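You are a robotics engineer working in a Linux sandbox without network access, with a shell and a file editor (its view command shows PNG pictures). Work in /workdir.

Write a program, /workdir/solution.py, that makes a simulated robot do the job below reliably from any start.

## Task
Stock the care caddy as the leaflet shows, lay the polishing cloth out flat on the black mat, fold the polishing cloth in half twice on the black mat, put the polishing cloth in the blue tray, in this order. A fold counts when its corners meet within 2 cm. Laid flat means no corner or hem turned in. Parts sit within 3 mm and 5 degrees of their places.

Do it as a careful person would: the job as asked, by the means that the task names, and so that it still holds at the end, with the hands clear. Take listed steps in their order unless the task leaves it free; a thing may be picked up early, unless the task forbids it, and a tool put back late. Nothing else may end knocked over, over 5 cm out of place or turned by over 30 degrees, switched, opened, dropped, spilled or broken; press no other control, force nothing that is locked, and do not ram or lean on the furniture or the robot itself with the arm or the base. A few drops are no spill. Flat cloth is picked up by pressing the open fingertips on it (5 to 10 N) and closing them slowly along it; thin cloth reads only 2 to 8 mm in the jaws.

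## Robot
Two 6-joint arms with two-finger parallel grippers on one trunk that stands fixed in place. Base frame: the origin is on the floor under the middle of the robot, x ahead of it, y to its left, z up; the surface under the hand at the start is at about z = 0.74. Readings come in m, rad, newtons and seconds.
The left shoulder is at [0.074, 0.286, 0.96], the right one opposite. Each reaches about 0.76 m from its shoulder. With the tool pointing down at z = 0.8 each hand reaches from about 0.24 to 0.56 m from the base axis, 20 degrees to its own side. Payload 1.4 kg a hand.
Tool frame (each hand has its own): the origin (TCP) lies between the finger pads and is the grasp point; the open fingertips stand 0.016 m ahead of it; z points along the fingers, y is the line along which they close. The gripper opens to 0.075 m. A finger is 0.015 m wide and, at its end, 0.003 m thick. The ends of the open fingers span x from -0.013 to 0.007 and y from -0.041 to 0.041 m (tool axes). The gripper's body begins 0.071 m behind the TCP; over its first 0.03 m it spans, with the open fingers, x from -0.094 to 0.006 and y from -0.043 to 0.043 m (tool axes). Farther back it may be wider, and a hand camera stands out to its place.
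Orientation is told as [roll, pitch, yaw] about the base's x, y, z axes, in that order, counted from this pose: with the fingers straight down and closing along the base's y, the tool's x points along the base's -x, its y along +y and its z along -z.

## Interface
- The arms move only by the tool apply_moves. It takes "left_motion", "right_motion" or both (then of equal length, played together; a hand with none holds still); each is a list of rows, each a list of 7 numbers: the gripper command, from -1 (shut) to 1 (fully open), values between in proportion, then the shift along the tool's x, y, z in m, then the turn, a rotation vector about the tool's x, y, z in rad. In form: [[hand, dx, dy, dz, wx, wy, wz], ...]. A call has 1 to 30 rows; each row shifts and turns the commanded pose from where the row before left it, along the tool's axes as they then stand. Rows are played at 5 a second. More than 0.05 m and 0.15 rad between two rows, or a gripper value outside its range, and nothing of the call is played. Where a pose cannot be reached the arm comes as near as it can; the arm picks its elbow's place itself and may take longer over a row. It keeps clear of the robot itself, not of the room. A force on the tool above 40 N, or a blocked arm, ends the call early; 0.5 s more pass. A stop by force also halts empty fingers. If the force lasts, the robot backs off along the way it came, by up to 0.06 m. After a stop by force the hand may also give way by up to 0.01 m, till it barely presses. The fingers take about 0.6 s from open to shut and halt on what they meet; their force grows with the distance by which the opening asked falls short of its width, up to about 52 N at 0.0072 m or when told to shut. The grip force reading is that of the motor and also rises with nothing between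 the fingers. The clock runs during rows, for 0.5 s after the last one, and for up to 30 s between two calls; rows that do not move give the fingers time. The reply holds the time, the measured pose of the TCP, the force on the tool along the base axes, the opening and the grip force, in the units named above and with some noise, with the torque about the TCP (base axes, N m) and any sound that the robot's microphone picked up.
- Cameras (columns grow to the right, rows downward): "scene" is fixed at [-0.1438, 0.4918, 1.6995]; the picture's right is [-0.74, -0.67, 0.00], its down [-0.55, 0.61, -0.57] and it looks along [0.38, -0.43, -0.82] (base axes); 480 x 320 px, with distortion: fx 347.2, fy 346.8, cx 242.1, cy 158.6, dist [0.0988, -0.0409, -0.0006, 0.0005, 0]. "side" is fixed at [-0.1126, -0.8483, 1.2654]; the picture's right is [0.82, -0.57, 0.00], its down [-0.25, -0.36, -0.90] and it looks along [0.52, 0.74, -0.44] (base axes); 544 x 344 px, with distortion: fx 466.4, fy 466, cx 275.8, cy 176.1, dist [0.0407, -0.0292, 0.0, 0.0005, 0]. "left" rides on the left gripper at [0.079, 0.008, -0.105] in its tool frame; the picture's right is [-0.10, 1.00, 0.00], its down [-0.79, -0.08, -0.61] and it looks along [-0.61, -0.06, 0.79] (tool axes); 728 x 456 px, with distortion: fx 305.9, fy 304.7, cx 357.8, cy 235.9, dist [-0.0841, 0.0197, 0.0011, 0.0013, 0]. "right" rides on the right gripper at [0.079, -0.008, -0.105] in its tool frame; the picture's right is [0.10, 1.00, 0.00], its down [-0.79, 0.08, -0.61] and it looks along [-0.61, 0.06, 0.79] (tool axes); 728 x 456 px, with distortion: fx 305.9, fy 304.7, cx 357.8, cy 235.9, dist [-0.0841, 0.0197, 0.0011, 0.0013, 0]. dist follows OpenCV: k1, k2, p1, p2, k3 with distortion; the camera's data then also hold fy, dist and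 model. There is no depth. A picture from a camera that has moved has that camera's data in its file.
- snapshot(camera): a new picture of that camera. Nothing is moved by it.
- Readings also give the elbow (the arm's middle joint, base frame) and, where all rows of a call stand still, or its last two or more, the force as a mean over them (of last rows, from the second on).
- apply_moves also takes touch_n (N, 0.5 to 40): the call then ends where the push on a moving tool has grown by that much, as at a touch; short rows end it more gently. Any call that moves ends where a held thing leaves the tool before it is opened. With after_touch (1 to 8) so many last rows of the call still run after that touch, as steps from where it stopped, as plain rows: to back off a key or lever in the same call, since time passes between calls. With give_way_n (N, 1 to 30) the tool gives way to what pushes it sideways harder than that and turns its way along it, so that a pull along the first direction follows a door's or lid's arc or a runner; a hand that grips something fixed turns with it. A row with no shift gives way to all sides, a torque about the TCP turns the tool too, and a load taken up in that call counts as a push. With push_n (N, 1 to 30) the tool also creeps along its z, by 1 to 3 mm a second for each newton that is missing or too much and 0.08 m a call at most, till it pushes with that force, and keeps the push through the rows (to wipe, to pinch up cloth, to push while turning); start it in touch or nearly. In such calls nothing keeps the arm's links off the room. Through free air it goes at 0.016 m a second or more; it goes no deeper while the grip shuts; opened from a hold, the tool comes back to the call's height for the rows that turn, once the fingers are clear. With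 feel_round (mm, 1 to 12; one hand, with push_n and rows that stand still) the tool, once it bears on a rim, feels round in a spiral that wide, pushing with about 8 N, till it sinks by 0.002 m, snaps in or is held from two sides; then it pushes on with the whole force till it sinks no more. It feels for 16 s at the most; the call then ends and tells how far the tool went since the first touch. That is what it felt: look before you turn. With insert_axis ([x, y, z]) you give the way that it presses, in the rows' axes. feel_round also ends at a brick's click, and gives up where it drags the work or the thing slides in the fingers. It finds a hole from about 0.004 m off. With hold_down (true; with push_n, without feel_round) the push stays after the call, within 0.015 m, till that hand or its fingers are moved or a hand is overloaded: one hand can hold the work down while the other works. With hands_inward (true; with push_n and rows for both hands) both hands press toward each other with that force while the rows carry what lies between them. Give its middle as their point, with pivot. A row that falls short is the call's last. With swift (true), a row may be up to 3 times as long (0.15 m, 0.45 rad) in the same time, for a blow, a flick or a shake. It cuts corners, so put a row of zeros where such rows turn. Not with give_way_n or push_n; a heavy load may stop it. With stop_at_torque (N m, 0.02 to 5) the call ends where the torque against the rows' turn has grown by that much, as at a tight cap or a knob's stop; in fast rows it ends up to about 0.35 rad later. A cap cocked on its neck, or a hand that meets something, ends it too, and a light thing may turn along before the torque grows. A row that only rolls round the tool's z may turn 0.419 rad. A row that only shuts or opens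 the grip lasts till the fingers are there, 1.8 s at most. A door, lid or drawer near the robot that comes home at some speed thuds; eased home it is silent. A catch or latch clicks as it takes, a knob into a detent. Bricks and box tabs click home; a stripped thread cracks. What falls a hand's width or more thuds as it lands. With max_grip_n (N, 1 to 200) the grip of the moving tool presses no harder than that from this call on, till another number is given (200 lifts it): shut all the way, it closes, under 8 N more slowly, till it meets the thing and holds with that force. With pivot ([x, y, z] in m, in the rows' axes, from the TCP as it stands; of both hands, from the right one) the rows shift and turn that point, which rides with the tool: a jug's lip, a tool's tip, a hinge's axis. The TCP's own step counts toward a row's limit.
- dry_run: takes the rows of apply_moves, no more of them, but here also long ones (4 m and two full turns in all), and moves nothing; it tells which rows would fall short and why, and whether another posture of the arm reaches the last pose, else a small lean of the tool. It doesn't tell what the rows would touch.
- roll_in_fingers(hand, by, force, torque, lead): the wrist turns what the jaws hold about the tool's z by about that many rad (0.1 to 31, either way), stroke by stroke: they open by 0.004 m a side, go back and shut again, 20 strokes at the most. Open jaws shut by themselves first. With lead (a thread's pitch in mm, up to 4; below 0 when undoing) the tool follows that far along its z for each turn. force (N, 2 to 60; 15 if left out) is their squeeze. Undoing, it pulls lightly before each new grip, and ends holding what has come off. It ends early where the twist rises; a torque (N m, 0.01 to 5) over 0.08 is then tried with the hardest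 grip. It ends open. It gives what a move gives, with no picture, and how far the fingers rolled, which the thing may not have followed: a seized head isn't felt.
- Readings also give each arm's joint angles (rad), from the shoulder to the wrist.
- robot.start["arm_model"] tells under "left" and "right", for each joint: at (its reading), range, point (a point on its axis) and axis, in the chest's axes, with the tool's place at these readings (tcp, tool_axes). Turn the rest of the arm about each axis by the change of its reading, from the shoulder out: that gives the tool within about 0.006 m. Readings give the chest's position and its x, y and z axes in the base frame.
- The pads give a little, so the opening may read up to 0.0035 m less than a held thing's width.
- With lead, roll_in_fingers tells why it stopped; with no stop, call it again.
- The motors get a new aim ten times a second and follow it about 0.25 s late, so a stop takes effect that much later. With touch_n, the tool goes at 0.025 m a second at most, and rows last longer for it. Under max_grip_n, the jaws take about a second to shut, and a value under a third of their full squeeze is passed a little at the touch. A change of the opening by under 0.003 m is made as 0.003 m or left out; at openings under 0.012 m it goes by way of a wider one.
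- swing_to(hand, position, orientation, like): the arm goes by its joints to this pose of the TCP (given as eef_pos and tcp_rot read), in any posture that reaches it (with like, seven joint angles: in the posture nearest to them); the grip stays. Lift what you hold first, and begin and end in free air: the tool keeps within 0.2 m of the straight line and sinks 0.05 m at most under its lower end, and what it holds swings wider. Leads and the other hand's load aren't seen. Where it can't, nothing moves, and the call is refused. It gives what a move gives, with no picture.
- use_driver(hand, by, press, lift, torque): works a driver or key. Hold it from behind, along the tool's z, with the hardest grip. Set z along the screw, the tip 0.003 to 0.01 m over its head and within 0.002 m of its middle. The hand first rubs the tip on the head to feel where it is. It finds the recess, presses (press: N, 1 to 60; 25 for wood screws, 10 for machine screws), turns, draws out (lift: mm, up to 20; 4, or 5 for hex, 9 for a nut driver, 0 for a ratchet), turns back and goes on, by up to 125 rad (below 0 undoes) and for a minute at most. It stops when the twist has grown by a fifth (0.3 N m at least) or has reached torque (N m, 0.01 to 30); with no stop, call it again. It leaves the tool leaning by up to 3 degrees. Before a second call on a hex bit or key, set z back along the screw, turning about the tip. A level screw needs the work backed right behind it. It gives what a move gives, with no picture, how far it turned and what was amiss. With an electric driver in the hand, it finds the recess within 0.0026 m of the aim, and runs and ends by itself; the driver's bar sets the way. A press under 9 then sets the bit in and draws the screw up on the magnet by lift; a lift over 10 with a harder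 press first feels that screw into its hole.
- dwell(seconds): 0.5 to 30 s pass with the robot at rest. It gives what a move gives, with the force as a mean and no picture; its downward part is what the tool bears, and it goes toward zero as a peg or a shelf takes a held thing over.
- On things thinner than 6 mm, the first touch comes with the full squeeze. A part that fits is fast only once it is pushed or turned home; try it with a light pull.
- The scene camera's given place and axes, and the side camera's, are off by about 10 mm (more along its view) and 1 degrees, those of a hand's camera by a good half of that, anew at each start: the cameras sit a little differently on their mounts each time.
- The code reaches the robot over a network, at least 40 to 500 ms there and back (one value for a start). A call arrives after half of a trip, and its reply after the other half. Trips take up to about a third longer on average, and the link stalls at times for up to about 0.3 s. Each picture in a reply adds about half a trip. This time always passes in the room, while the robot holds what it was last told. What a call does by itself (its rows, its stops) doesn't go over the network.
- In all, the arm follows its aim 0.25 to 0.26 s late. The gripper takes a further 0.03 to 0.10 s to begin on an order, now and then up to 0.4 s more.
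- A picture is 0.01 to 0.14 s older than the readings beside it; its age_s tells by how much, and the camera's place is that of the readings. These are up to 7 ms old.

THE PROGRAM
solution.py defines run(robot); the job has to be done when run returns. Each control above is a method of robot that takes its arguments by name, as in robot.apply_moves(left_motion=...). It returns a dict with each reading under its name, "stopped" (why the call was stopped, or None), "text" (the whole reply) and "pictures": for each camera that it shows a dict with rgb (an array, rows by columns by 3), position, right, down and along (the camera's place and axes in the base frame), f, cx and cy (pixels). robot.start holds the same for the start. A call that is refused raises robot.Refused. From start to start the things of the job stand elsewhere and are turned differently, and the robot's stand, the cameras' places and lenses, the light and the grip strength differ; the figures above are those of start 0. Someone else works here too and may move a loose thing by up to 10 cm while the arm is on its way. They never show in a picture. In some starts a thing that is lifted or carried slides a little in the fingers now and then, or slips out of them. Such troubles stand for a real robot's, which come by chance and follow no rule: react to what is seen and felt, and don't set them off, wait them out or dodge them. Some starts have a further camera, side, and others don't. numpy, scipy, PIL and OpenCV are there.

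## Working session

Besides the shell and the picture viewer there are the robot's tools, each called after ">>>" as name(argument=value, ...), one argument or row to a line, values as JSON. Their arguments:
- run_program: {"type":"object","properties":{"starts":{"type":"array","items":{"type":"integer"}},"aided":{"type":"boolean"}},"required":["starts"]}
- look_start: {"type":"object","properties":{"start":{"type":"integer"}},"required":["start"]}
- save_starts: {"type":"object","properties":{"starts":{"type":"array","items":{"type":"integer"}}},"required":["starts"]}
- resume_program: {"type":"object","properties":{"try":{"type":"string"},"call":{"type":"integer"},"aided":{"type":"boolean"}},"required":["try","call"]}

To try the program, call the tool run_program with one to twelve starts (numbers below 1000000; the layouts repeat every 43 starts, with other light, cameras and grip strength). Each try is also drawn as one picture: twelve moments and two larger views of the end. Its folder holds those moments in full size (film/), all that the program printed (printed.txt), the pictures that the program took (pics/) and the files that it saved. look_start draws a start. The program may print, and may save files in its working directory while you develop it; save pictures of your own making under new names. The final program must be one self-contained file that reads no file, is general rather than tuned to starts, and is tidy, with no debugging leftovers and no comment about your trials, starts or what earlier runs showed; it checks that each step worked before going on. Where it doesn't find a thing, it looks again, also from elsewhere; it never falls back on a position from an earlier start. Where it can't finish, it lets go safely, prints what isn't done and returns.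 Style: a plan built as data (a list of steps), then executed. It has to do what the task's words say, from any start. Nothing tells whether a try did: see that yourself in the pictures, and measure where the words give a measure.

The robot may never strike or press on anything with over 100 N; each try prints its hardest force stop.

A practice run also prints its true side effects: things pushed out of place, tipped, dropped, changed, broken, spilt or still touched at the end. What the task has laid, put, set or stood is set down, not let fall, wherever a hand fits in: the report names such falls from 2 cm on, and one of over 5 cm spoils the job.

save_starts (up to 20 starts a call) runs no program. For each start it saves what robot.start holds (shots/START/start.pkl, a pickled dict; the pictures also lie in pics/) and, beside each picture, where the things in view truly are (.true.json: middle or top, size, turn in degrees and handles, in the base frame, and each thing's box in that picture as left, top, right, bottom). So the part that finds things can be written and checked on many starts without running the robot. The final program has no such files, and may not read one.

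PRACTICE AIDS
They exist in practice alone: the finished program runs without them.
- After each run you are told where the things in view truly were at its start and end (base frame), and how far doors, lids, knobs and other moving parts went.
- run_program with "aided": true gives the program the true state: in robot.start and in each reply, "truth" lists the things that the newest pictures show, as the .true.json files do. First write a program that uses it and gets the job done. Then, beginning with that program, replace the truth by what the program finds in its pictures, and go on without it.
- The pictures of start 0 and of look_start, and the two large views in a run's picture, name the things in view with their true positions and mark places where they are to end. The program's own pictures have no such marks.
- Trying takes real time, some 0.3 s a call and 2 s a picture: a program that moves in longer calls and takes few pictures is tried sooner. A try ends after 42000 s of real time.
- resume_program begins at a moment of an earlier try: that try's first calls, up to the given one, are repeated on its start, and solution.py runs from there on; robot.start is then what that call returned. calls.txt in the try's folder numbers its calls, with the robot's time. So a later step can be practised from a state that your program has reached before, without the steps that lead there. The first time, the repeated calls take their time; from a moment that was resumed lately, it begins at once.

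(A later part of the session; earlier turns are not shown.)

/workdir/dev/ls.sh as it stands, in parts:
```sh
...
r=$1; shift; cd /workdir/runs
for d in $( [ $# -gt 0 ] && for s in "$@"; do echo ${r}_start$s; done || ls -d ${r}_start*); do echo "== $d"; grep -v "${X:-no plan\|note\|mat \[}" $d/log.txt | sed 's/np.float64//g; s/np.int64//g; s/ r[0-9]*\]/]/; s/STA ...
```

View /workdir/view/a.png

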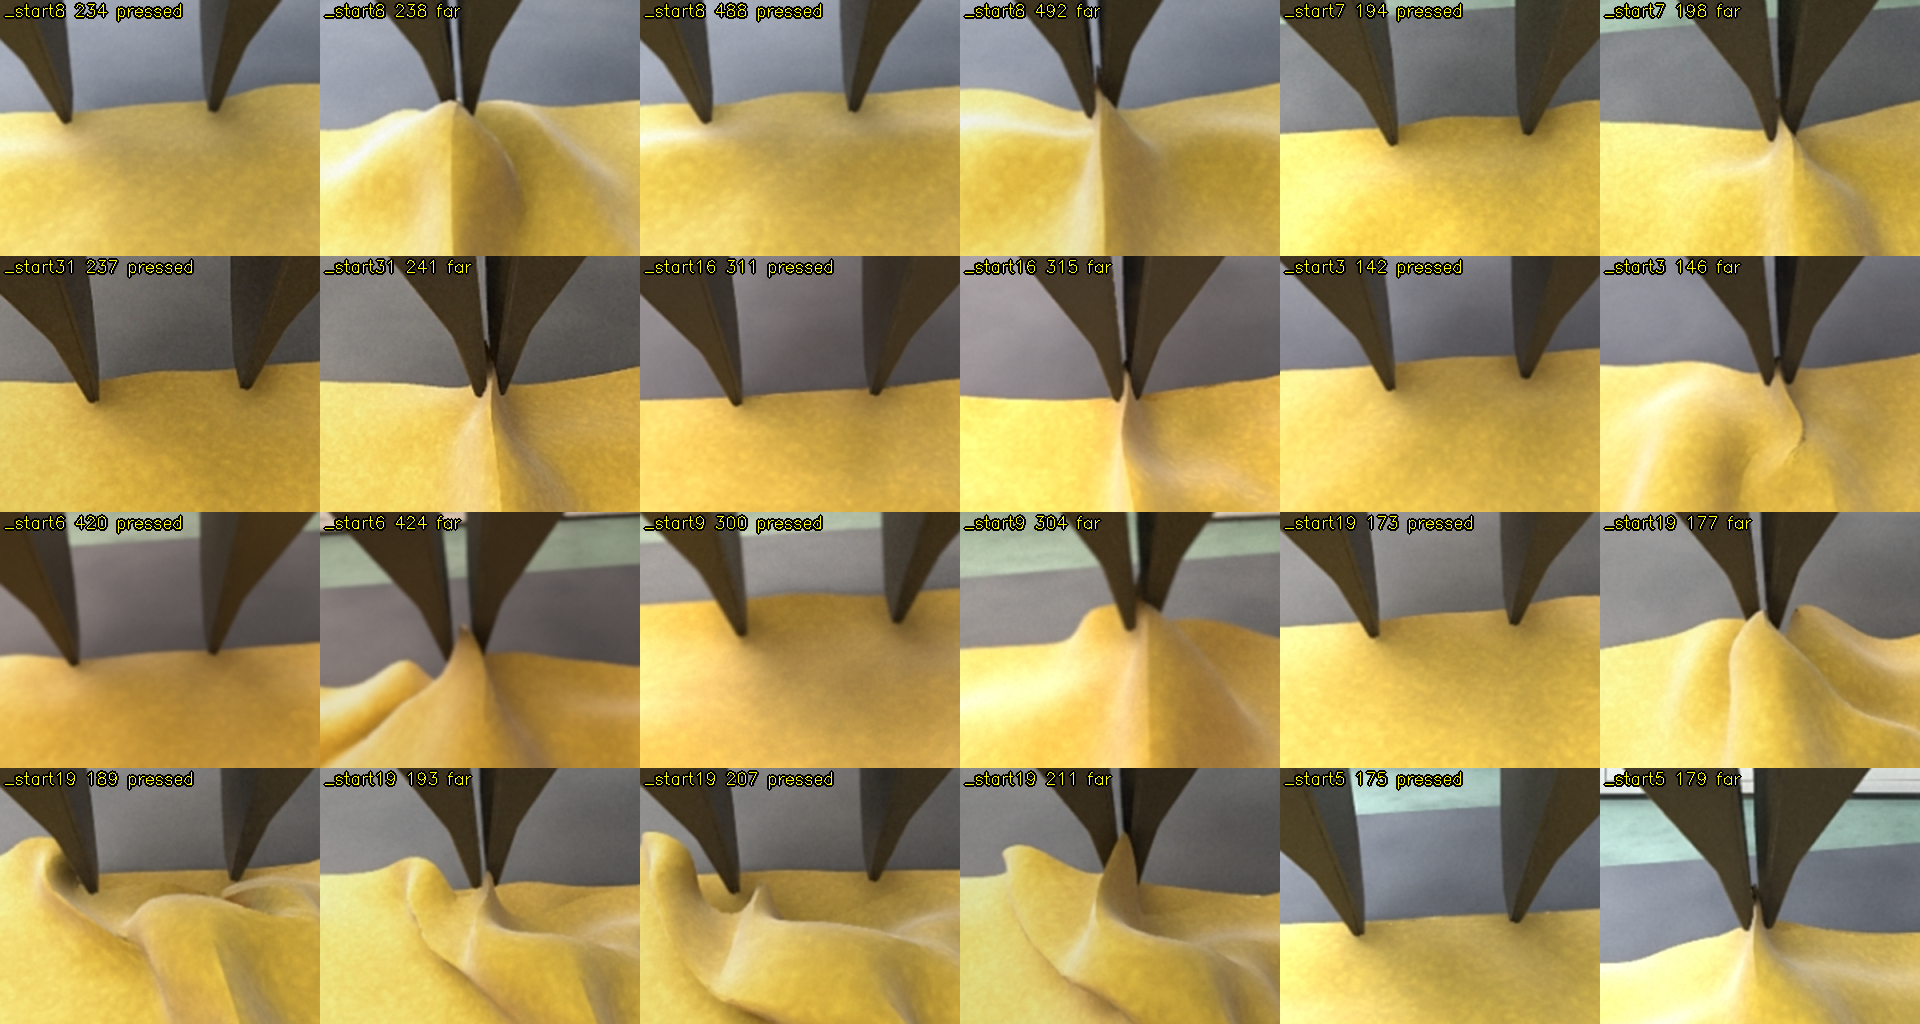

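```bash
cd /workdir && cat src/k_spreading.py
```

```text
class Spreading(ClothHands):
    """Laying the cloth out flat: hanging it up and laying it down till it is open, then seeing to its corners."""

    SIDE_LENGTH, HANG = 0.283, 0.265
    CORNER_HANDS = ("right", "right", "left", "left")

    def __init__(self, cell):
        super().__init__(cell)
        self.luck = np.random.default_rng(0)
        self.spent, self.tried, self.areas, self.passed = [], [], [], set()

    def best_place(self):
        """Where on the mat the middle of the open cloth is easiest to reach."""
        return np.clip([0.42, 0.0, MAT_Z], self.middle - [0.028, 0.02, 0], self.middle + [0.028, 0.02, 0])

    def doubtful(self, quad):
        """The corners that may be turned in."""
        return [i for i in np.argsort(-quad.blunt) if quad.missing[i] > 0.018 or i not in self.passed and max(quad.blunt[i], 0.6 * quad.missing[i]) > 0.0055]

    def is_flat(self):
        quad = self.quad
        return (self.seen.area > 0.078 and self.on_mat() and not self.doubtful(quad) and quad.sides.min() > 0.274 and quad.dent < 0.009
                and abs(quad.yaw) < 0.25 and apart(quad.middle, self.best_place()) < 0.05)

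    def grasp(self, tip):
        return Grasp(self.on_ground(tip.point + self.DEPTH * tip.inward), tip.inward, tip.point)

    def aim(self, side, tip):
        """How far a close picture shows a tip of the cloth from where it was seen."""
        cloth = self.close_up(side, tip)
        if np.min(np.linalg.norm((cloth.outline - tip)[:, :2], axis=1), initial=1) > 0.022:
            raise Hindered("the cloth is not where it was seen")
        return min([(near.point - tip) * [1, 1, 0] for near in cloth.tips() if apart(near.point, tip) < 0.025], key=np.linalg.norm, default=0.0)

    def take(self, team):
        """Pinches with each hand, and once more with one that missed."""
        self.hover({track.side: track.poses[0] for track in team}, self.WIDTH)
        for deeper in (0.0, 0.008):
            held = self.pinch({track.side: shifted(track.poses[0], self.aim(track.side, track.grasp.tip) + deeper * track.grasp.inward)
                               for track in team})
            team = [track for track in team if track.side not in held]
            if not team:
                return
            self.cell.move({track.side: self.cell.above(track.side, track.poses[0], 0.065) for track in team},
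                           {track.side: grip_for(self.WIDTH) for track in team}, rest=2)
        raise Hindered("the cloth did not come up in the fingers")

    def stretch(self):
        """Draws the hands apart till the cloth is taut between them; returns their distance."""
        def spread():
            return apart(self.cell.tips("left"), self.cell.tips("right"))

        asked = spread()
        while asked < 0.44 and all(self.holds(side) for side in SIDES):
            stopped = self.cell.shift({side: [0, hand.sign * 0.012, 0] for side, hand in self.hands.items()}, speed=0.1)
            asked += 0.024
            pull = (self.hands["right"].force[1] - self.hands["left"].force[1]) / 2
            if stopped or (asked - spread() > 0.015 and pull > 2.3) or asked - spread() > 0.035:
                return spread() - 0.006 - 0.002 * max(pull - 2, 0)
        return spread()

    @staticmethod
    def descent(start, end, hang):
        """Points from which a hanging cloth lands with its tail at start, and is drawn out and dragged on to end."""
        along, length = unit((end - start) * [1, 1, 0]), apart(start, end)
        profile = [(0.0, 1.08), (0.04, 0.92), (0.2, 0.76), (0.55, 0.5), (0.88, 0.25), (1.04, 0.13)]
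        points = [at_height(start + min(run * hang, length - 0.03) * along, MAT_Z + rise * hang) for run, rise in profile]
        return points + [at_height(end - 0.008 * along, MAT_Z + 0.018), end]

    def laying(self, side, width, way):
        """One hand's stations as both lay down a cloth held this wide, away from the robot (way 1) or toward it."""
        end = self.best_place() + [0.125 * way, self.hands[side].sign * width / 2, 0.001]
        start = np.array([max(self.middle[0] - 0.26, 0.215) if way > 0 else self.middle[0] + 0.2, *end[1:]])
        return [(point, 1.0) for point in self.descent(start, end, self.HANG)]

    def hanging_teams(self, pair, width):
        """Teams that take the cloth by a left and a right place, turn it square and lay it down as it trails."""
        edge, low = pair[0].point - pair[1].point, (pair[0].point + pair[1].point) / 2
        swing = wrap(math.pi / 2 - heading(edge))
        options = [self.options(side, grasp.point, heading(grasp.inward))[:9] for side, grasp in zip(SIDES, pair)]
        trailing = np.cross(unit(edge), self.seen.middle - low)[2]
        teams = []
        for way in (1, -1) if abs(swing) < 2.1 else ():
            tracks = {}
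            for side, grasp, choices in zip(SIDES, pair, options):
                sign, laying = self.hands[side].sign, self.laying(side, width, way)
                top = np.array([min(laying[0][0][0], 0.55), self.best_place()[1], 1.07])
                stations = [(at_height(low + share * (top - low), low[2] + share ** 0.6 * (top[2] - low[2]))
                             + sign * (0.5 - 0.04 * share) * rot(share * swing * UP) @ edge, share) for share in (0.15, 0.4, 0.7, 1.0)]
                askew = wrap(heading(grasp.inward) - heading(-sign * edge))
                tracks[side] = [self.track(side, grasp, option, stations + laying, swing + np.clip(askew, -1, 1) - askew) for option in choices]
            teams += [(cost + 0.3 * abs(swing) + np.clip(-60 * way * trailing, 0, 3), team) for cost, team in self.teams(tracks)]
        return teams

    def hang(self, first, second, width):
        """Takes the cloth up taut between both hands, and lays it down on the mat."""
        cell = self.cell
        team = self.pick([team for pair in ((first, second), (second, first)) for team in self.hanging_teams(pair, width) if team[0] < 3.5])
        yield
        self.take(team)
        self.carry({track.side: track.poses[1:5] for track in team}, 0.2)
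        width, way = self.stretch(), np.sign(team[0].poses[-1][0, 3] - self.middle[0])
        poses = {track.side: self.along(track.side, self.laying(track.side, width, way), heading(track.poses[0][:3, 1]) - math.pi / 2 + track.turn, 0, 0)
                 for track in team}
        if None in poses.values() or not cell.can(poses, 0.0):
            poses = {track.side: track.poses[5:] for track in team}
        self.carry(poses, 0.15)
        self.spent = [cell.tips(side) for side in SIDES]
        self.let_go({track.side: track.inward() for track in team})

    def drape(self, grasp, hang=0.37):
        """Hangs the cloth from one place and draws it out across the mat."""
        teams = []
        for side in SIDES:
            options, tracks = self.options(side, grasp.point, heading(grasp.inward))[:4], []
            for direction in np.radians([-90, -115, -70, 90, 115, 70]):
                along, turn = level(direction), wrap(direction + math.pi - heading(grasp.inward))
                end = self.middle + 0.004 * UP + 0.4 * hang * along + [np.clip(0.41 - self.middle[0], -0.05, 0.05), 0, 0]
                descent = self.descent(end - 1.2 * hang * along, end, hang)
                tail = np.array([at_height(point, MAT_Z + 0.01) for point in descent[:3]])
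                snags = sum(thing.distance(tail).min() < 0.03 for thing in self.cell.room.things.values())
                stations = [(at_height(grasp.point + share * (descent[0] - grasp.point), grasp.point[2] + share ** 0.5 * hang), share)
                            for share in (0.1, 0.35, 0.65)] + [(point, 1.0) for point in descent]
                tracks += [self.track(side, grasp, (cost + (1.1 - part) * abs(turn) + snags + abs(along[0]) / 2, yaw, lean), stations, part * turn)
                           for cost, yaw, lean in options for part in (1.0, 0.5)]
            teams += self.teams({side: tracks})
        track, = self.pick(teams)
        yield
        self.take([track])
        self.carry({track.side: track.poses[1:]}, 0.2)
        self.spent = []
        self.let_go({track.side: track.inward()})

    def beside(self, tip):
        """A grasp some way along the longer straight edge that runs from a tip, or None if it has no such edge."""
        run, way = max((self.seen.straight_run(tip.index, way), way) for way in (-1, 1))
        index = tip.index + way * min(run - 12, 110)
        inward = np.cross(UP, unit(self.seen.at(index + 10) - self.seen.at(index - 10)))
        return Grasp(self.on_ground(self.seen.at(index) + 0.016 * inward), unit(inward + tip.inward), tip.point) if run > 70 else None

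    def liftings(self):
        """Ways to take the cloth up and lay it down again, as (promise, action, its grasps)."""
        cloth = self.seen
        tips = cloth.tips()
        stuck = len(self.areas) > 3 and max(self.areas[-3:]) < min(max(self.areas[:-3]) + 0.003, 0.06)
        rim = [Tip(cloth.at(i), np.cross(UP, unit(cloth.at(i + 15) - cloth.at(i - 15))), i, 0.03) for i in range(0, len(cloth.outline), 90)]
        heaped = self.cell.ground(cloth.middle) < MAT_Z
        found = [((0.6 if stuck else 0.1) * tip.chance * (0.1 if heaped and tip.inward[0] < -0.1 else 1), self.drape, [self.grasp(tip)])
                 for tip in tips + rim]
        for first, second in () if heaped else itertools.combinations(tips, 2):
            length = apart(first.point, second.point)
            if 0.15 < length <= 0.31:
                found.append((cloth.hem_chance(first, second), self.hang, [self.grasp(first), self.grasp(second), 0.24]))
            for end, corner in ((first, second), (second, first)) if length > 0.29 and cloth.area < 0.06 else ():
                if self.beside(corner):
                    found.append((0.4 * corner.chance, self.hang, [self.grasp(end), self.beside(corner), 0.3]))
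        return found

    def freshness(self, grasps):
        """Less than 1 for places at which the cloth was last held, or could not be taken."""
        used = [sum(apart(grasp.point, point) < 0.05 for point in self.spent) for grasp in grasps if isinstance(grasp, Grasp)]
        return 0.8 ** sum(used) * 0.3 ** min(used)

    def pull_corners(self, ends):
        """Presses each hand on a corner and draws it out; ends tells where each lies, its way inward and where it belongs."""
        def team_for(tips, inset=0.018):
            return self.pick(self.teams({side: self.strokes(side, at_height(tips[side] + inset * inward, MAT_Z), at_height(goal + inset * inward, MAT_Z))
                                         for side, (_, inward, goal) in ends.items()}), 0.0)

        self.hover({track.side: track.poses[0] for track in team_for({side: end[0] for side, end in ends.items()})}, 0.05, 0.08)
        self.slide(team_for({side: self.tip_in(self.close_up(side, tip), tip, -inward) for side, (tip, inward, _) in ends.items()}))

    def tauten(self, quad):
        """Draws out both diagonals, and with that moves the cloth toward its best place."""
        off = self.best_place() - quad.middle
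        middle, yaw = quad.middle + off * min(1.0, 0.04 / np.linalg.norm(off)), quad.yaw - np.clip(quad.yaw, -0.2, 0.2)
        outwards = level(yaw + np.radians([-135, -45, 45, 135]))
        goals, tips = middle + (self.SIDE_LENGTH / math.sqrt(2) + 0.006) * outwards, quad.corners
        for diagonal in sorted([(0, 2), (1, 3)], key=lambda pair: apart(*quad.corners[list(pair)])):
            self.pull_corners({self.CORNER_HANDS[i]: (tips[i], -outwards[i], goals[i]) for i in diagonal})
            tips = middle + (quad.corners - quad.middle) @ rot((quad.yaw - yaw) * UP)

    def inspect(self, side, corner, inward):
        """A corner's tip and how blunt it is, as seen from over the cloth, from where one that only stands up looks whole."""
        spot = corner + 0.075 * inward
        poses = [with_tips_at(spot, tool_axes(yaw, lean)) for _, yaw, lean in self.options(side, spot, heading(inward) + math.pi / 2) if level(yaw) @ inward < 0.3]
        track, = self.pick(self.teams({side: [Track(side, Grasp(spot, inward), 0.0, [pose]) for pose in poses]}), OPEN_WIDTH)
        self.hover({side: track.poses[0]}, OPEN_WIDTH, 0.075)
        cloth = self.close_up(side, corner)
        tip = self.tip_in(cloth, corner + 0.01 * inward, -inward, 0.05)
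        edge = cloth.outline[np.linalg.norm(cloth.outline - tip, axis=1) < 0.05]
        say('   blunt', round(1000 * cloth.bluntness(tip, inward), 1))
        return at_height(edge[(edge - tip) @ inward < 0.005].mean(axis=0), MAT_Z), cloth.bluntness(tip, inward)

    def skim(self, side, start, end, inward, rise):
        """Feels for the cloth at start, and passes the shut fingertips to end this high above it."""
        cell, hand = self.cell, self.hands[side]
        track, = self.pick(self.teams({side: self.strokes(side, start, end, heading(inward) + math.pi / 2)}), 0.0)
        self.hover({side: track.poses[0]}, 0.0, 0.035)
        self.touch({side: track.poses[0]}, 3.0)
        height = hand.pose[2, 3] + rise
        cell.shift({side: (rise + 0.003) * UP})
        for share in [0.0] + [1 / 7] * 7:
            cell.shift({side: share * (end - start) + 0.8 * (height - hand.pose[2, 3]) * UP}, speed=0.08)
        self.lift_off([side])

    def turn_out(self, quad, i):
        """Looks closely at a corner, and brushes it open if it is turned over."""
        side, corner, inward = self.CORNER_HANDS[i], at_height(quad.corners[i], MAT_Z), quad.inwards[i]
        for rise in (0.003, 0.0015, None):
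            tip, blunt = self.inspect(side, corner, inward)
            if blunt < 0.0065 and quad.missing[i] < 0.018 or blunt < 0.005:
                return self.passed.add(i)
            if rise:
                self.skim(side, tip + (max(blunt, quad.missing[i]) + 0.022) * inward, tip - (quad.missing[i] + 0.022) * inward, inward, rise)

    def scrape(self, quad, side):
        """Draws one side of the cloth out over the mat's edge and back, which strips out whatever is tucked under it."""
        ends = [i for i in range(4) if self.CORNER_HANDS[i] == side]
        out, hem = np.array([0.0, self.hands[side].sign, 0.0]), quad.corners[ends].mean(axis=0)
        tucked = np.clip(max(1.5 * quad.missing[ends].max(), self.SIDE_LENGTH - quad.sides[1::2].min()), 0.025, 0.06)
        run = MAT_HALF[1] - np.min((quad.corners[ends] - self.middle) @ out) + tucked + 0.012
        self.drag([side], hem - max(tucked + 0.025, run + (hem - self.middle) @ out - MAT_HALF[1] + 0.012) * out, run * out)
        self.drag([other_side(side)], 2 * quad.middle - hem + (run + 0.03) * out, -(run + (quad.middle - self.middle) @ out) * out)

    def remedies(self, quad):
        """What may be done for a nearly flat cloth without lifting it, best first."""
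        if self.seen.area < 0.062 or quad.fill < 0.86 or quad.missing.max() > 0.04 or abs(quad.yaw) > 0.4:
            return []
        turned = self.doubtful(quad)
        sides = sorted(SIDES, key=lambda side: -sum(quad.blunt[i] for i in range(4) if self.CORNER_HANDS[i] == side))
        narrow = quad.sides[1::2].min() < 0.268 and quad.size[0] > 0.265 or quad.dent > 0.009 and quad.sides.min() > 0.268
        hems = [(self.scrape, side) for side in sides if narrow]
        if self.seen.area < 0.072 or quad.sides.min() < 0.24:
            return hems
        corners = [(self.turn_out, i) for i in turned] + [(self.scrape, self.CORNER_HANDS[i]) for i in turned]
        first = corners + [(self.tauten,)] if quad.sides.min() > 0.265 else [(self.tauten,)] + corners
        return first + hems + first

    def dress(self):
        """Does the next of these that has not been tried since the cloth was laid; false if none is left."""
        remedies = self.remedies(self.quad)
        for place, remedy in enumerate(remedies):
            if self.tried.count(remedy) < remedies[:place + 1].count(remedy):
                self.tried.append(remedy)
                say('  act', remedy[0].__name__, remedy[1:])
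                remedy[0](self.quad, *remedy[1:])
                return True
        return False

    def lift(self):
        """Takes the cloth up and lays it down again, in the most promising way that the hands can go."""
        self.areas.append(self.seen.area)
        chosen = sorted(((promise * self.freshness(grasps) * self.luck.uniform(0.8, 1.2), action, grasps)
                         for promise, action, grasps in self.liftings()), key=lambda choice: -choice[0])
        for promise, action, grasps in chosen[:14]:
            moves = action(*grasps)
            try:
                next(moves)
            except Hindered:
                say('  no plan', action.__name__, round(promise, 2)); continue
            say('  act', action.__name__, round(promise, 2), [label(g) for g in grasps])
            self.spent += [grasp.point for grasp in grasps[:2]]
            self.tried, self.passed = [], set()
            return next(moves, None)
        raise Trouble("the polishing cloth lies where the hands cannot take it")

    def spread(self):
        if not self.dress():
            self.lift()
```

```bash
cd /workdir && for s in 10 22 23 6; do echo == $s; grep -v "ST \|stand\|edge \[" runs/162_start$s/log.txt | sed 's/ t[0-9.]* r/ r/; s/STATE //; s/sides \[[^]]*\] //; s/ true .*//' | cut -c1-130 | head -75; done
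```

```text
== 10
[19 r57] S0 open 0.24 area 0.0199 
[20 r60]   act drape 0.04 ['2']
[37 r319] S1 open 0.26 area 0.0197 
[38 r323]   act hang 0.27 ['-', '3', 0.24]
[61 r605] S2 open 0.46 area 0.0368 
[62 r609]   act hang 0.54 ['0', '3', 0.24]
[64 r614] MISHAP the cloth is not where it was seen 
[67 r622] S3 open 0.46 area 0.0369 
[68 r625]   act hang 0.12 ['0', '3', 0.24]
[70 r629] MISHAP the cloth is not where it was seen 
[73 r636] S4 open 0.46 area 0.0369 
[74 r639]   act hang 0.04 ['3', '-', 0.3]
[77 r651] MISHAP the cloth is not where it was seen 
[81 r666] S5 open 0.46 area 0.0368 
[82 r671]   act drape 0.03 ['-']
[99 r892] S6 open 0.34 area 0.0268 
[100 r898]   act drape 0.39 ['-']
[115 r1049] S7 open 0.44 area 0.0354 
[116 r1053]   act hang 0.59 ['-', '-', 0.24]
[137 r1285] S8 open 0.46 area 0.0379 
[138 r1288]   act drape 0.44 ['0']
[156 r1441] S9 open 0.38 area 0.0297 
[157 r1446]   act drape 0.55 ['0']
[175 r1569] S10 open 0.39 area 0.0304 
[176 r1573]   act drape 0.67 ['0']
[192 r1713] S11 open 0.38 area 0.0307 
[193 r1718]   act drape 0.57 ['0']
[208 r1818] S12 open 0.38 area 0.0302 
[209 r1821]   act drape 0.55 ['0']
[227 r1916] S13 open 0.38 area 0.0294 
[228 r1922]   act drape 0.65 ['0']
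[244 r2029] S14 open 0.44 area 0.0345 
[245 r2033]   act drape 0.56 ['0']
[263 r2146] S15 open 0.5 area 0.0397 
[264 r2151]   act drape 0.55 ['0']
[281 r2261] S16 open 0.35 area 0.0267 
[282 r2263]   act drape 0.53 ['2']
[298 r2395] S17 open 0.41 area 0.0329 
[299 r2399]   act drape 0.59 ['2']
[317 r2582] S18 open 0.4 area 0.0322 
[318 r2586]   act drape 0.65 ['2']
[335 r2693] S19 open 0.4 area 0.0314 
[337 r2696]   act hang 0.72 ['-', '2', 0.24]
[359 r2900] S20 open 0.82 area 0.0687 fill 0.828 dent 105 yaw -10 off [-13,-23] miss [-38,48,31,-39] blunt [2,2,14,4]
[359 r2902]   no plan hang 0.61
[360 r2906]   act hang 0.17 ['2', '-', 0.24]
[362 r2910] MISHAP the cloth is not where it was seen 
[365 r2917] S21 open 0.82 area 0.0686 fill 0.826 dent 100 yaw -9 off [-12,-24] miss [-38,47,34,-42] blunt [1,2,14,3]
[366 r2920]   act hang 0.47 ['0', '-', 0.24]
[388 r3125] S22 open 0.9 area 0.0757 fill 0.920 dent 7 yaw -5 off [-17,25] miss [8,19,-7,19] blunt [2,15,5,14]
[388 r3125]   act tauten ()
[405 r3185] MISHAP the cloth is not where it was seen 
[408 r3192] S23 open 0.85 area 0.0704 fill 0.896 dent 6 yaw -4 off [-13,24] miss [1,5,-11,15] blunt [1,5,4,15]
[408 r3192]   act scrape ('left',)
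[431 r3293] S24 open 0.94 area 0.0785 fill 0.947 dent 4 yaw -0 off [-7,-14] miss [7,5,4,7] blunt [1,5,3,4]
[451 r3453] F25 open 0.52 area 0.0429 fill 0.919 dent 10 yaw -2 box [158,296] mat 1 MEET {10:21,32:24} z [16,17,8,14] xy [[59,-143
[451 r3453] F1 FAILED
[452 r3457]   act hang 0.29 ['0+', '3+', 0.24]
[479 r3654] S26 open 0.49 area 0.0413 
[480 r3656]   act hang 0.63 ['0', '3', 0.24]
[500 r3804] S27 open 0.66 area 0.0541 
[500 r3804] LATE
[500 r3804] END
== 22
[19 r71] S0 open 0.2 area 0.0165 
[20 r74]   act drape 0.03 ['1']
[36 r278] S1 open 0.29 area 0.0230 
[37 r283]   act hang 0.36 ['-', '3', 0.24]
[60 r609] S2 open 0.29 area 0.0238 
[61 r612]   act drape 0.01 ['3']
[78 r809] S3 open 0.43 area 0.0335 
[79 r815]   act hang 0.31 ['-', '3', 0.3]
[101 r1091] S4 open 0.73 area 0.0611 fill 0.794 dent 65 yaw -21 off [51,4] miss [14,10,-19,34] blunt [3,5,6,25]
[102 r1097]   act hang 0.62 ['2', '3', 0.24]
[135 r1447] S5 open 0.82 area 0.0672 fill 0.835 dent 68 yaw -3 off [-5,5] miss [1,-5,36,4] blunt [2,16,10,5]
[138 r1456]   act hang 0.34 ['-', '2', 0.24]
[161 r1699] S6 open 0.91 area 0.0749 fill 0.929 dent 10 yaw 5 off [28,-12] miss [15,3,2,5] blunt [4,4,6,2]
[161 r1699]   act tauten ()
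[192 r1851] S7 open 0.96 area 0.0788 fill 0.954 dent 8 yaw 0 off [6,-4] miss [10,10,1,0] blunt [4,4,4,3]
[192 r1851]   act turn_out (np.int64(1),)
[195 r1860]    blunt 2.0
[198 r1869] S8 open 0.96 area 0.0786 fill 0.953 dent 7 yaw 0 off [6,-4] miss [10,10,1,0] blunt [4,4,4,3]
[198 r1869]   act turn_out (np.int64(0),)
[201 r1878]    blunt 1.3
[204 r1889] S9 open 0.96 area 0.0784 fill 0.953 dent 7 yaw 0 off [5,-4] miss [10,10,1,-1] blunt [4,4,4,2]
[204 r1889]   act tauten ()
[235 r2037] S10 open 0.97 area 0.0796 fill 0.965 dent 8 yaw 1 off [2,-4] miss [10,10,1,2] blunt [5,4,4,3]
[236 r2043]   act hang 0.61 ['0', '1', 0.24]
[258 r2363] S11 open 0.9 area 0.0748 fill 0.913 dent 14 yaw -5 off [19,10] miss [0,5,13,21] blunt [2,5,8,9]
[258 r2363]   act tauten ()
[289 r2530] S12 open 0.91 area 0.0760 fill 0.892 dent 8 yaw -0 off [7,3] miss [-7,2,7,8] blunt [2,6,8,7]
[289 r2530]   act turn_out (np.int64(2),)
[292 r2539]    blunt 8.0
[310 r2633]    blunt 4.0
[313 r2642] S13 open 0.97 area 0.0802 fill 0.946 dent 7 yaw 1 off [28,26] miss [-4,1,19,7] blunt [2,6,5,8]
[313 r2642]   act turn_out (np.int64(3),)
[316 r2650]    blunt 2.5
[319 r2663] S14 open 0.97 area 0.0803 fill 0.948 dent 8 yaw 1 off [29,26] miss [-4,1,19,6] blunt [2,6,6,8]
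[319 r2663]   act turn_out (np.int64(1),)
[322 r2674]    blunt 4.3
[325 r2684] S15 open 0.97 area 0.0803 fill 0.948 dent 8 yaw 1 off [28,26] miss [-4,1,21,6] blunt [2,6,8,8]
[325 r2684]   act scrape ('left',)
[347 r2808] S16 open 0.98 area 0.0799 fill 0.956 dent 3 yaw 5 off [38,25] miss [-3,0,15,6] blunt [2,5,16,8]
[347 r2808]   act tauten ()
[378 r2980] S17 open 0.96 area 0.0788 fill 0.931 dent 2 yaw 1 off [14,11] miss [-6,0,16,3] blunt [2,5,19,5]
[381 r2986]   act hang 0.77 ['3', '2', 0.24]
[403 r3232] S18 open 0.93 area 0.0758 fill 0.931 dent 4 yaw -2 off [0,-5] miss [0,7,12,3] blunt [2,4,12,5]
[403 r3232]   act turn_out (np.int64(2),)
[406 r3240]    blunt 11.7
[427 r3327]    blunt 1.8
[430 r3336] S19 open 0.93 area 0.0768 fill 0.934 dent 4 yaw -2 off [1,-4] miss [1,7,2,3] blunt [2,4,4,5]
[430 r3336]   act tauten ()
[459 r3482] S20 open 0.98 area 0.0807 fill 0.963 dent 7 yaw -0 off [0,0] miss [-3,3,2,3] blunt [2,3,5,4]
[481 r3681] F21 open 0.53 area 0.0431 fill 0.925 dent 9 yaw 2 box [155,301] mat 1 MEET {21:36,30:18} z [15,13,1,1] xy [[55,-143],[
[481 r3681] F1 FAILED
[482 r3686]   act hang 0.5 ['-', '-', 0.24]
[513 r4056] S22 open 0.5 area 0.0401 
[513 r4056] LATE
[513 r4056] END
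== 23
[21 r62] S0 open 0.26 area 0.0206 
[22 r64]   act drape 0.01 ['-']
[39 r321] S1 open 0.25 area 0.0192 
[40 r325]   act hang 0.18 ['-', '3', 0.24]
[64 r630] S2 open 0.26 area 0.0208 
[70 r638]   no plan hang 0.12
[71 r640]   act hang 0.06 ['-', '3', 0.24]
[93 r873] S3 open 0.25 area 0.0193 
[94 r876]   act hang 0.12 ['-', '3', 0.24]
[118 r1137] S4 open 0.43 area 0.0344 
[119 r1140]   act hang 0.49 ['2', '3', 0.24]
[141 r1311] S5 open 0.68 area 0.0568 
[141 r1312]   no plan hang 0.65
[141 r1313]   no plan hang 0.64
[141 r1314]   no plan hang 0.61
[142 r1322]   act hang 0.41 ['-', '2', 0.3]
[167 r1548] S6 open 0.59 area 0.0496 
[168 r1551]   act hang 0.26 ['-', '2', 0.3]
[193 r1751] S7 open 0.69 area 0.0569 
[194 r1754]   act hang 0.84 ['2', '1', 0.24]
[217 r1958] S8 open 0.92 area 0.0750 fill 0.894 dent 6 yaw 2 off [3,0] miss [11,-8,3,11] blunt [14,1,4,3]
[217 r1958]   act tauten ()
[248 r2076] S9 open 0.95 area 0.0785 fill 0.940 dent 3 yaw -1 off [-4,-5] miss [16,-6,1,6] blunt [13,3,2,3]
[248 r2076]   act turn_out (np.int64(0),)
[251 r2083]    blunt 15.9
[273 r2161]    blunt 20.2
[295 r2242]    blunt 18.5
[298 r2252] S10 open 0.96 area 0.0808 fill 0.958 dent 2 yaw -2 off [-31,-31] miss [20,-5,3,3] blunt [19,3,3,3]
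[298 r2252]   act scrape ('right',)
[318 r2345] S11 open 0.97 area 0.0802 fill 0.956 dent 3 yaw -1 off [-25,-20] miss [19,-6,3,5] blunt [20,3,3,3]
[318 r2345]   act turn_out (np.int64(0),)
[321 r2353]    blunt 19.4
[321 r2353] MISHAP the hands cannot get at the cloth there 
[324 r2361] S12 open 0.97 area 0.0803 fill 0.958 dent 2 yaw -1 off [-25,-20] miss [19,-5,2,5] blunt [20,3,3,3]
[324 r2361]   act scrape ('right',)
[347 r2480] S13 open 0.96 area 0.0803 fill 0.956 dent 3 yaw -1 off [-21,-24] miss [20,-5,3,5] blunt [21,4,3,4]
[347 r2480]   act tauten ()
[378 r2591] S14 open 0.97 area 0.0811 fill 0.959 dent 2 yaw -4 off [-15,-8] miss [18,-2,2,2] blunt [18,4,4,3]
[379 r2596]   act hang 0.49 ['1', '0', 0.24]
[401 r2772] S15 open 0.95 area 0.0792 fill 0.939 dent 6 yaw 1 off [9,4] miss [2,5,4,13] blunt [3,5,3,15]
[401 r2772]   act turn_out (np.int64(3),)
[404 r2783]    blunt 17.3
[423 r2859]    blunt 20.1
[443 r2944] MISHAP the cloth is not where it was seen 
[446 r2954] S16 open 0.97 area 0.0821 fill 0.931 dent 6 yaw 1 off [-28,41] miss [0,3,-1,16] blunt [1,4,2,19]
[446 r2954]   act scrape ('left',)
[468 r3037] S17 open 0.96 area 0.0806 fill 0.953 dent 5 yaw 2 off [-28,-16] miss [3,5,2,18] blunt [2,5,4,19]
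[468 r3037]   act tauten ()
[498 r3140] S18 open 0.93 area 0.0772 fill 0.915 dent 4 yaw -0 off [-11,4] miss [0,-4,-2,17] blunt [3,4,3,20]
[498 r3140]   act turn_out (np.int64(3),)
[501 r3147]    blunt 21.5
[522 r3226]    blunt 21.4
[522 r3226] MISHAP the hands cannot get at the cloth there 
[525 r3235] S19 open 0.97 area 0.0812 fill 0.921 dent 5 yaw -3 off [-40,36] miss [0,-1,-2,16] blunt [3,4,4,15]
[525 r3235]   act scrape ('left',)
[548 r3330] S20 open 0.97 area 0.0809 fill 0.958 dent 3 yaw -0 off [-40,-16] miss [2,0,1,7] blunt [3,5,5,6]
[548 r3330]   act tauten ()
[551 r3332] MISHAP the hands cannot get at the cloth there 
[554 r3335] S21 open 0.97 area 0.0809 fill 0.959 dent 3 yaw -0 off [-40,-16] miss [2,0,1,7] blunt [2,4,4,6]
[555 r3340]   act hang 0.65 ['0', '3', 0.24]
[568 r3453]    note apply_moves {} {'stopped': 'stopped in row 14 (right hand): the held thing left the tool; the commanded pose i
[576 r3517] S22 open 0.32 area 0.0254 
[577 r3522]   act hang 0.33 ['-', '-', 0.24]
[600 r3745] S23 open 0.57 area 0.0486 
[600 r3745] LATE
[600 r3745] END
== 6
[21 r75] S0 open 0.22 area 0.0188 
[22 r78]   act drape 0.03 ['-']
[39 r265] S1 open 0.37 area 0.0294 
[40 r269]   act hang 0.4 ['1', '0', 0.24]
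[62 r495] S2 open 0.36 area 0.0286 
[68 r505]   no plan hang 0.25
[68 r506]   no plan hang 0.19
[69 r512]   act drape 0.09 ['-']
[85 r665] S3 open 0.39 area 0.0307 
[85 r666]   no plan hang 0.5
[88 r674]   act hang 0.46 ['-', '-', 0.24]
[111 r864] S4 open 0.44 area 0.0351 
[111 r866]   no plan hang 0.33
[112 r873]   act hang 0.26 ['1', '-', 0.3]
[136 r1182] S5 open 0.56 area 0.0466 
[137 r1186]   act hang 0.35 ['1', '2', 0.24]
[160 r1434] S6 open 0.63 area 0.0521 
[161 r1439]   act hang 0.4 ['-', '1', 0.24]
[184 r1740] S7 open 0.65 area 0.0544 
[185 r1745]   act hang 0.34 ['1', '2', 0.24]
[196 r1845]    note apply_moves {} {'right hand out of reach, approached as far as the arm can': 'row 3 (row 3: the arm would meet
[207 r1953] S8 open 0.73 area 0.0601 fill 0.884 dent 40 yaw 1 off [-11,-21] miss [10,22,-6,14] blunt [3,6,14,5]
[208 r1957]   act hang 0.42 ['2', '3', 0.24]
[214 r1983]    note apply_moves {} {'left hand out of reach, approached as far as the arm can': 'row 4 (row 4: the arm would meet 
[215 r1989]    note apply_moves {} {'right hand out of reach, approached as far as the arm can': 'row 1 (row 1: the arm would meet
[216 r1995]    note apply_moves {} {'left hand out of reach, approached as far as the arm can': 'row 1 (row 1: the arm would meet 
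[220 r2068]    note apply_moves {} {'left hand out of reach, approached as far as the arm can': 'row 1 (row 1: the arm would meet 
[223 r2086]    note apply_moves {} {'left hand out of reach, approached as far as the arm can': 'row 1 (row 1: the arm would meet 
[224 r2093]    note apply_moves {} {'left hand out of reach, approached as far as the arm can': 'row 1 (row 1: the arm would meet 
[225 r2098]    note apply_moves {} {'left hand out of reach, approached as far as the arm can': 'row 1 (row 1: the arm would meet 
[226 r2104]    note apply_moves {} {'left hand out of reach, approached as far as the arm can': 'row 1 (row 1: the arm would meet 
[228 r2121]    note apply_moves {} {'left hand out of reach, approached as far as the arm can': 'row 1 (row 1: the arm would meet 
[229 r2129] MISHAP the cloth did not come up in the fingers 
[231 r2144]    note apply_moves {} {'right hand out of reach, approached as far as the arm can': 'row 1 (row 1: the arm would meet
[236 r2167] S9 open 0.72 area 0.0592 
[237 r2173]   act hang 0.27 ['-', '-', 0.24]
[259 r2405] S10 open 0.72 area 0.0606 fill 0.848 dent 12 yaw 4 off [44,-13] miss [19,9,0,12] blunt [5,6,6,3]
[260 r2413]   no plan hang 0.61
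[261 r2415]   act hang 0.58 ['3', '2', 0.24]
[282 r2653] S11 open 0.8 area 0.0659 fill 0.923 dent 8 yaw -5 off [-17,-4] miss [7,14,4,4] blunt [2,8,5,5]
[283 r2657]   act hang 0.67 ['0', '-', 0.24]
[306 r2927] S12 open 0.79 area 0.0649 fill 0.864 dent 22 yaw 4 off [21,-9] miss [5,0,0,12] blunt [2,7,8,5]
[307 r2931]   act hang 0.63 ['3', '2', 0.24]
[329 r3145] S13 open 0.93 area 0.0772 fill 0.949 dent 7 yaw -6 off [-3,-20] miss [10,7,21,13] blunt [8,4,12,6]
[329 r3145]   act turn_out (np.int64(2),)
[332 r3153]    blunt 11.9
[353 r3230]    blunt 2.8
[356 r3238] S14 open 0.94 area 0.0783 fill 0.952 dent 7 yaw -6 off [-2,-19] miss [11,6,7,12] blunt [8,4,3,6]
[356 r3238]   act turn_out (np.int64(0),)
[359 r3249]    blunt 11.8
[380 r3323]    blunt 2.2
[383 r3332] S15 open 0.96 area 0.0795 fill 0.966 dent 4 yaw -6 off [-3,-20] miss [5,2,8,10] blunt [5,4,4,5]
[383 r3332]   act turn_out (np.int64(3),)
[386 r3339]    blunt 0.7
[389 r3346] S16 open 0.96 area 0.0795 fill 0.968 dent 4 yaw -6 off [-3,-20] miss [5,2,8,11] blunt [5,4,4,6]
[409 r3560] F17 open 0.5 area 0.0423 fill 0.978 dent 2 yaw -0 box [148,293] mat 1 MEET {21:16,30:13} z [15,16,1,2] xy [[77,-152],[
[409 r3560]    INSIDE 0.005
[411 r3566]    lean 22 slip [-1,-1,3] [-1,-5,2]
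[420 r3612]    inside 42 F [-1.4  2.4  4.3] tilt -10
[425 r3696]    held ['left'] end 152 drawn 15
[426 r3717] CK
[428 r3731] MISHAP the cloth is not where it was seen 
[433 r3783] G18 open 0.47 area 0.0394 fill 0.875 dent 7 yaw -3 box [156,289] mat 1 MEET {21:19,30:15} z [16,14,1,1] xy [[82,-138],
[433 r3783] END
```

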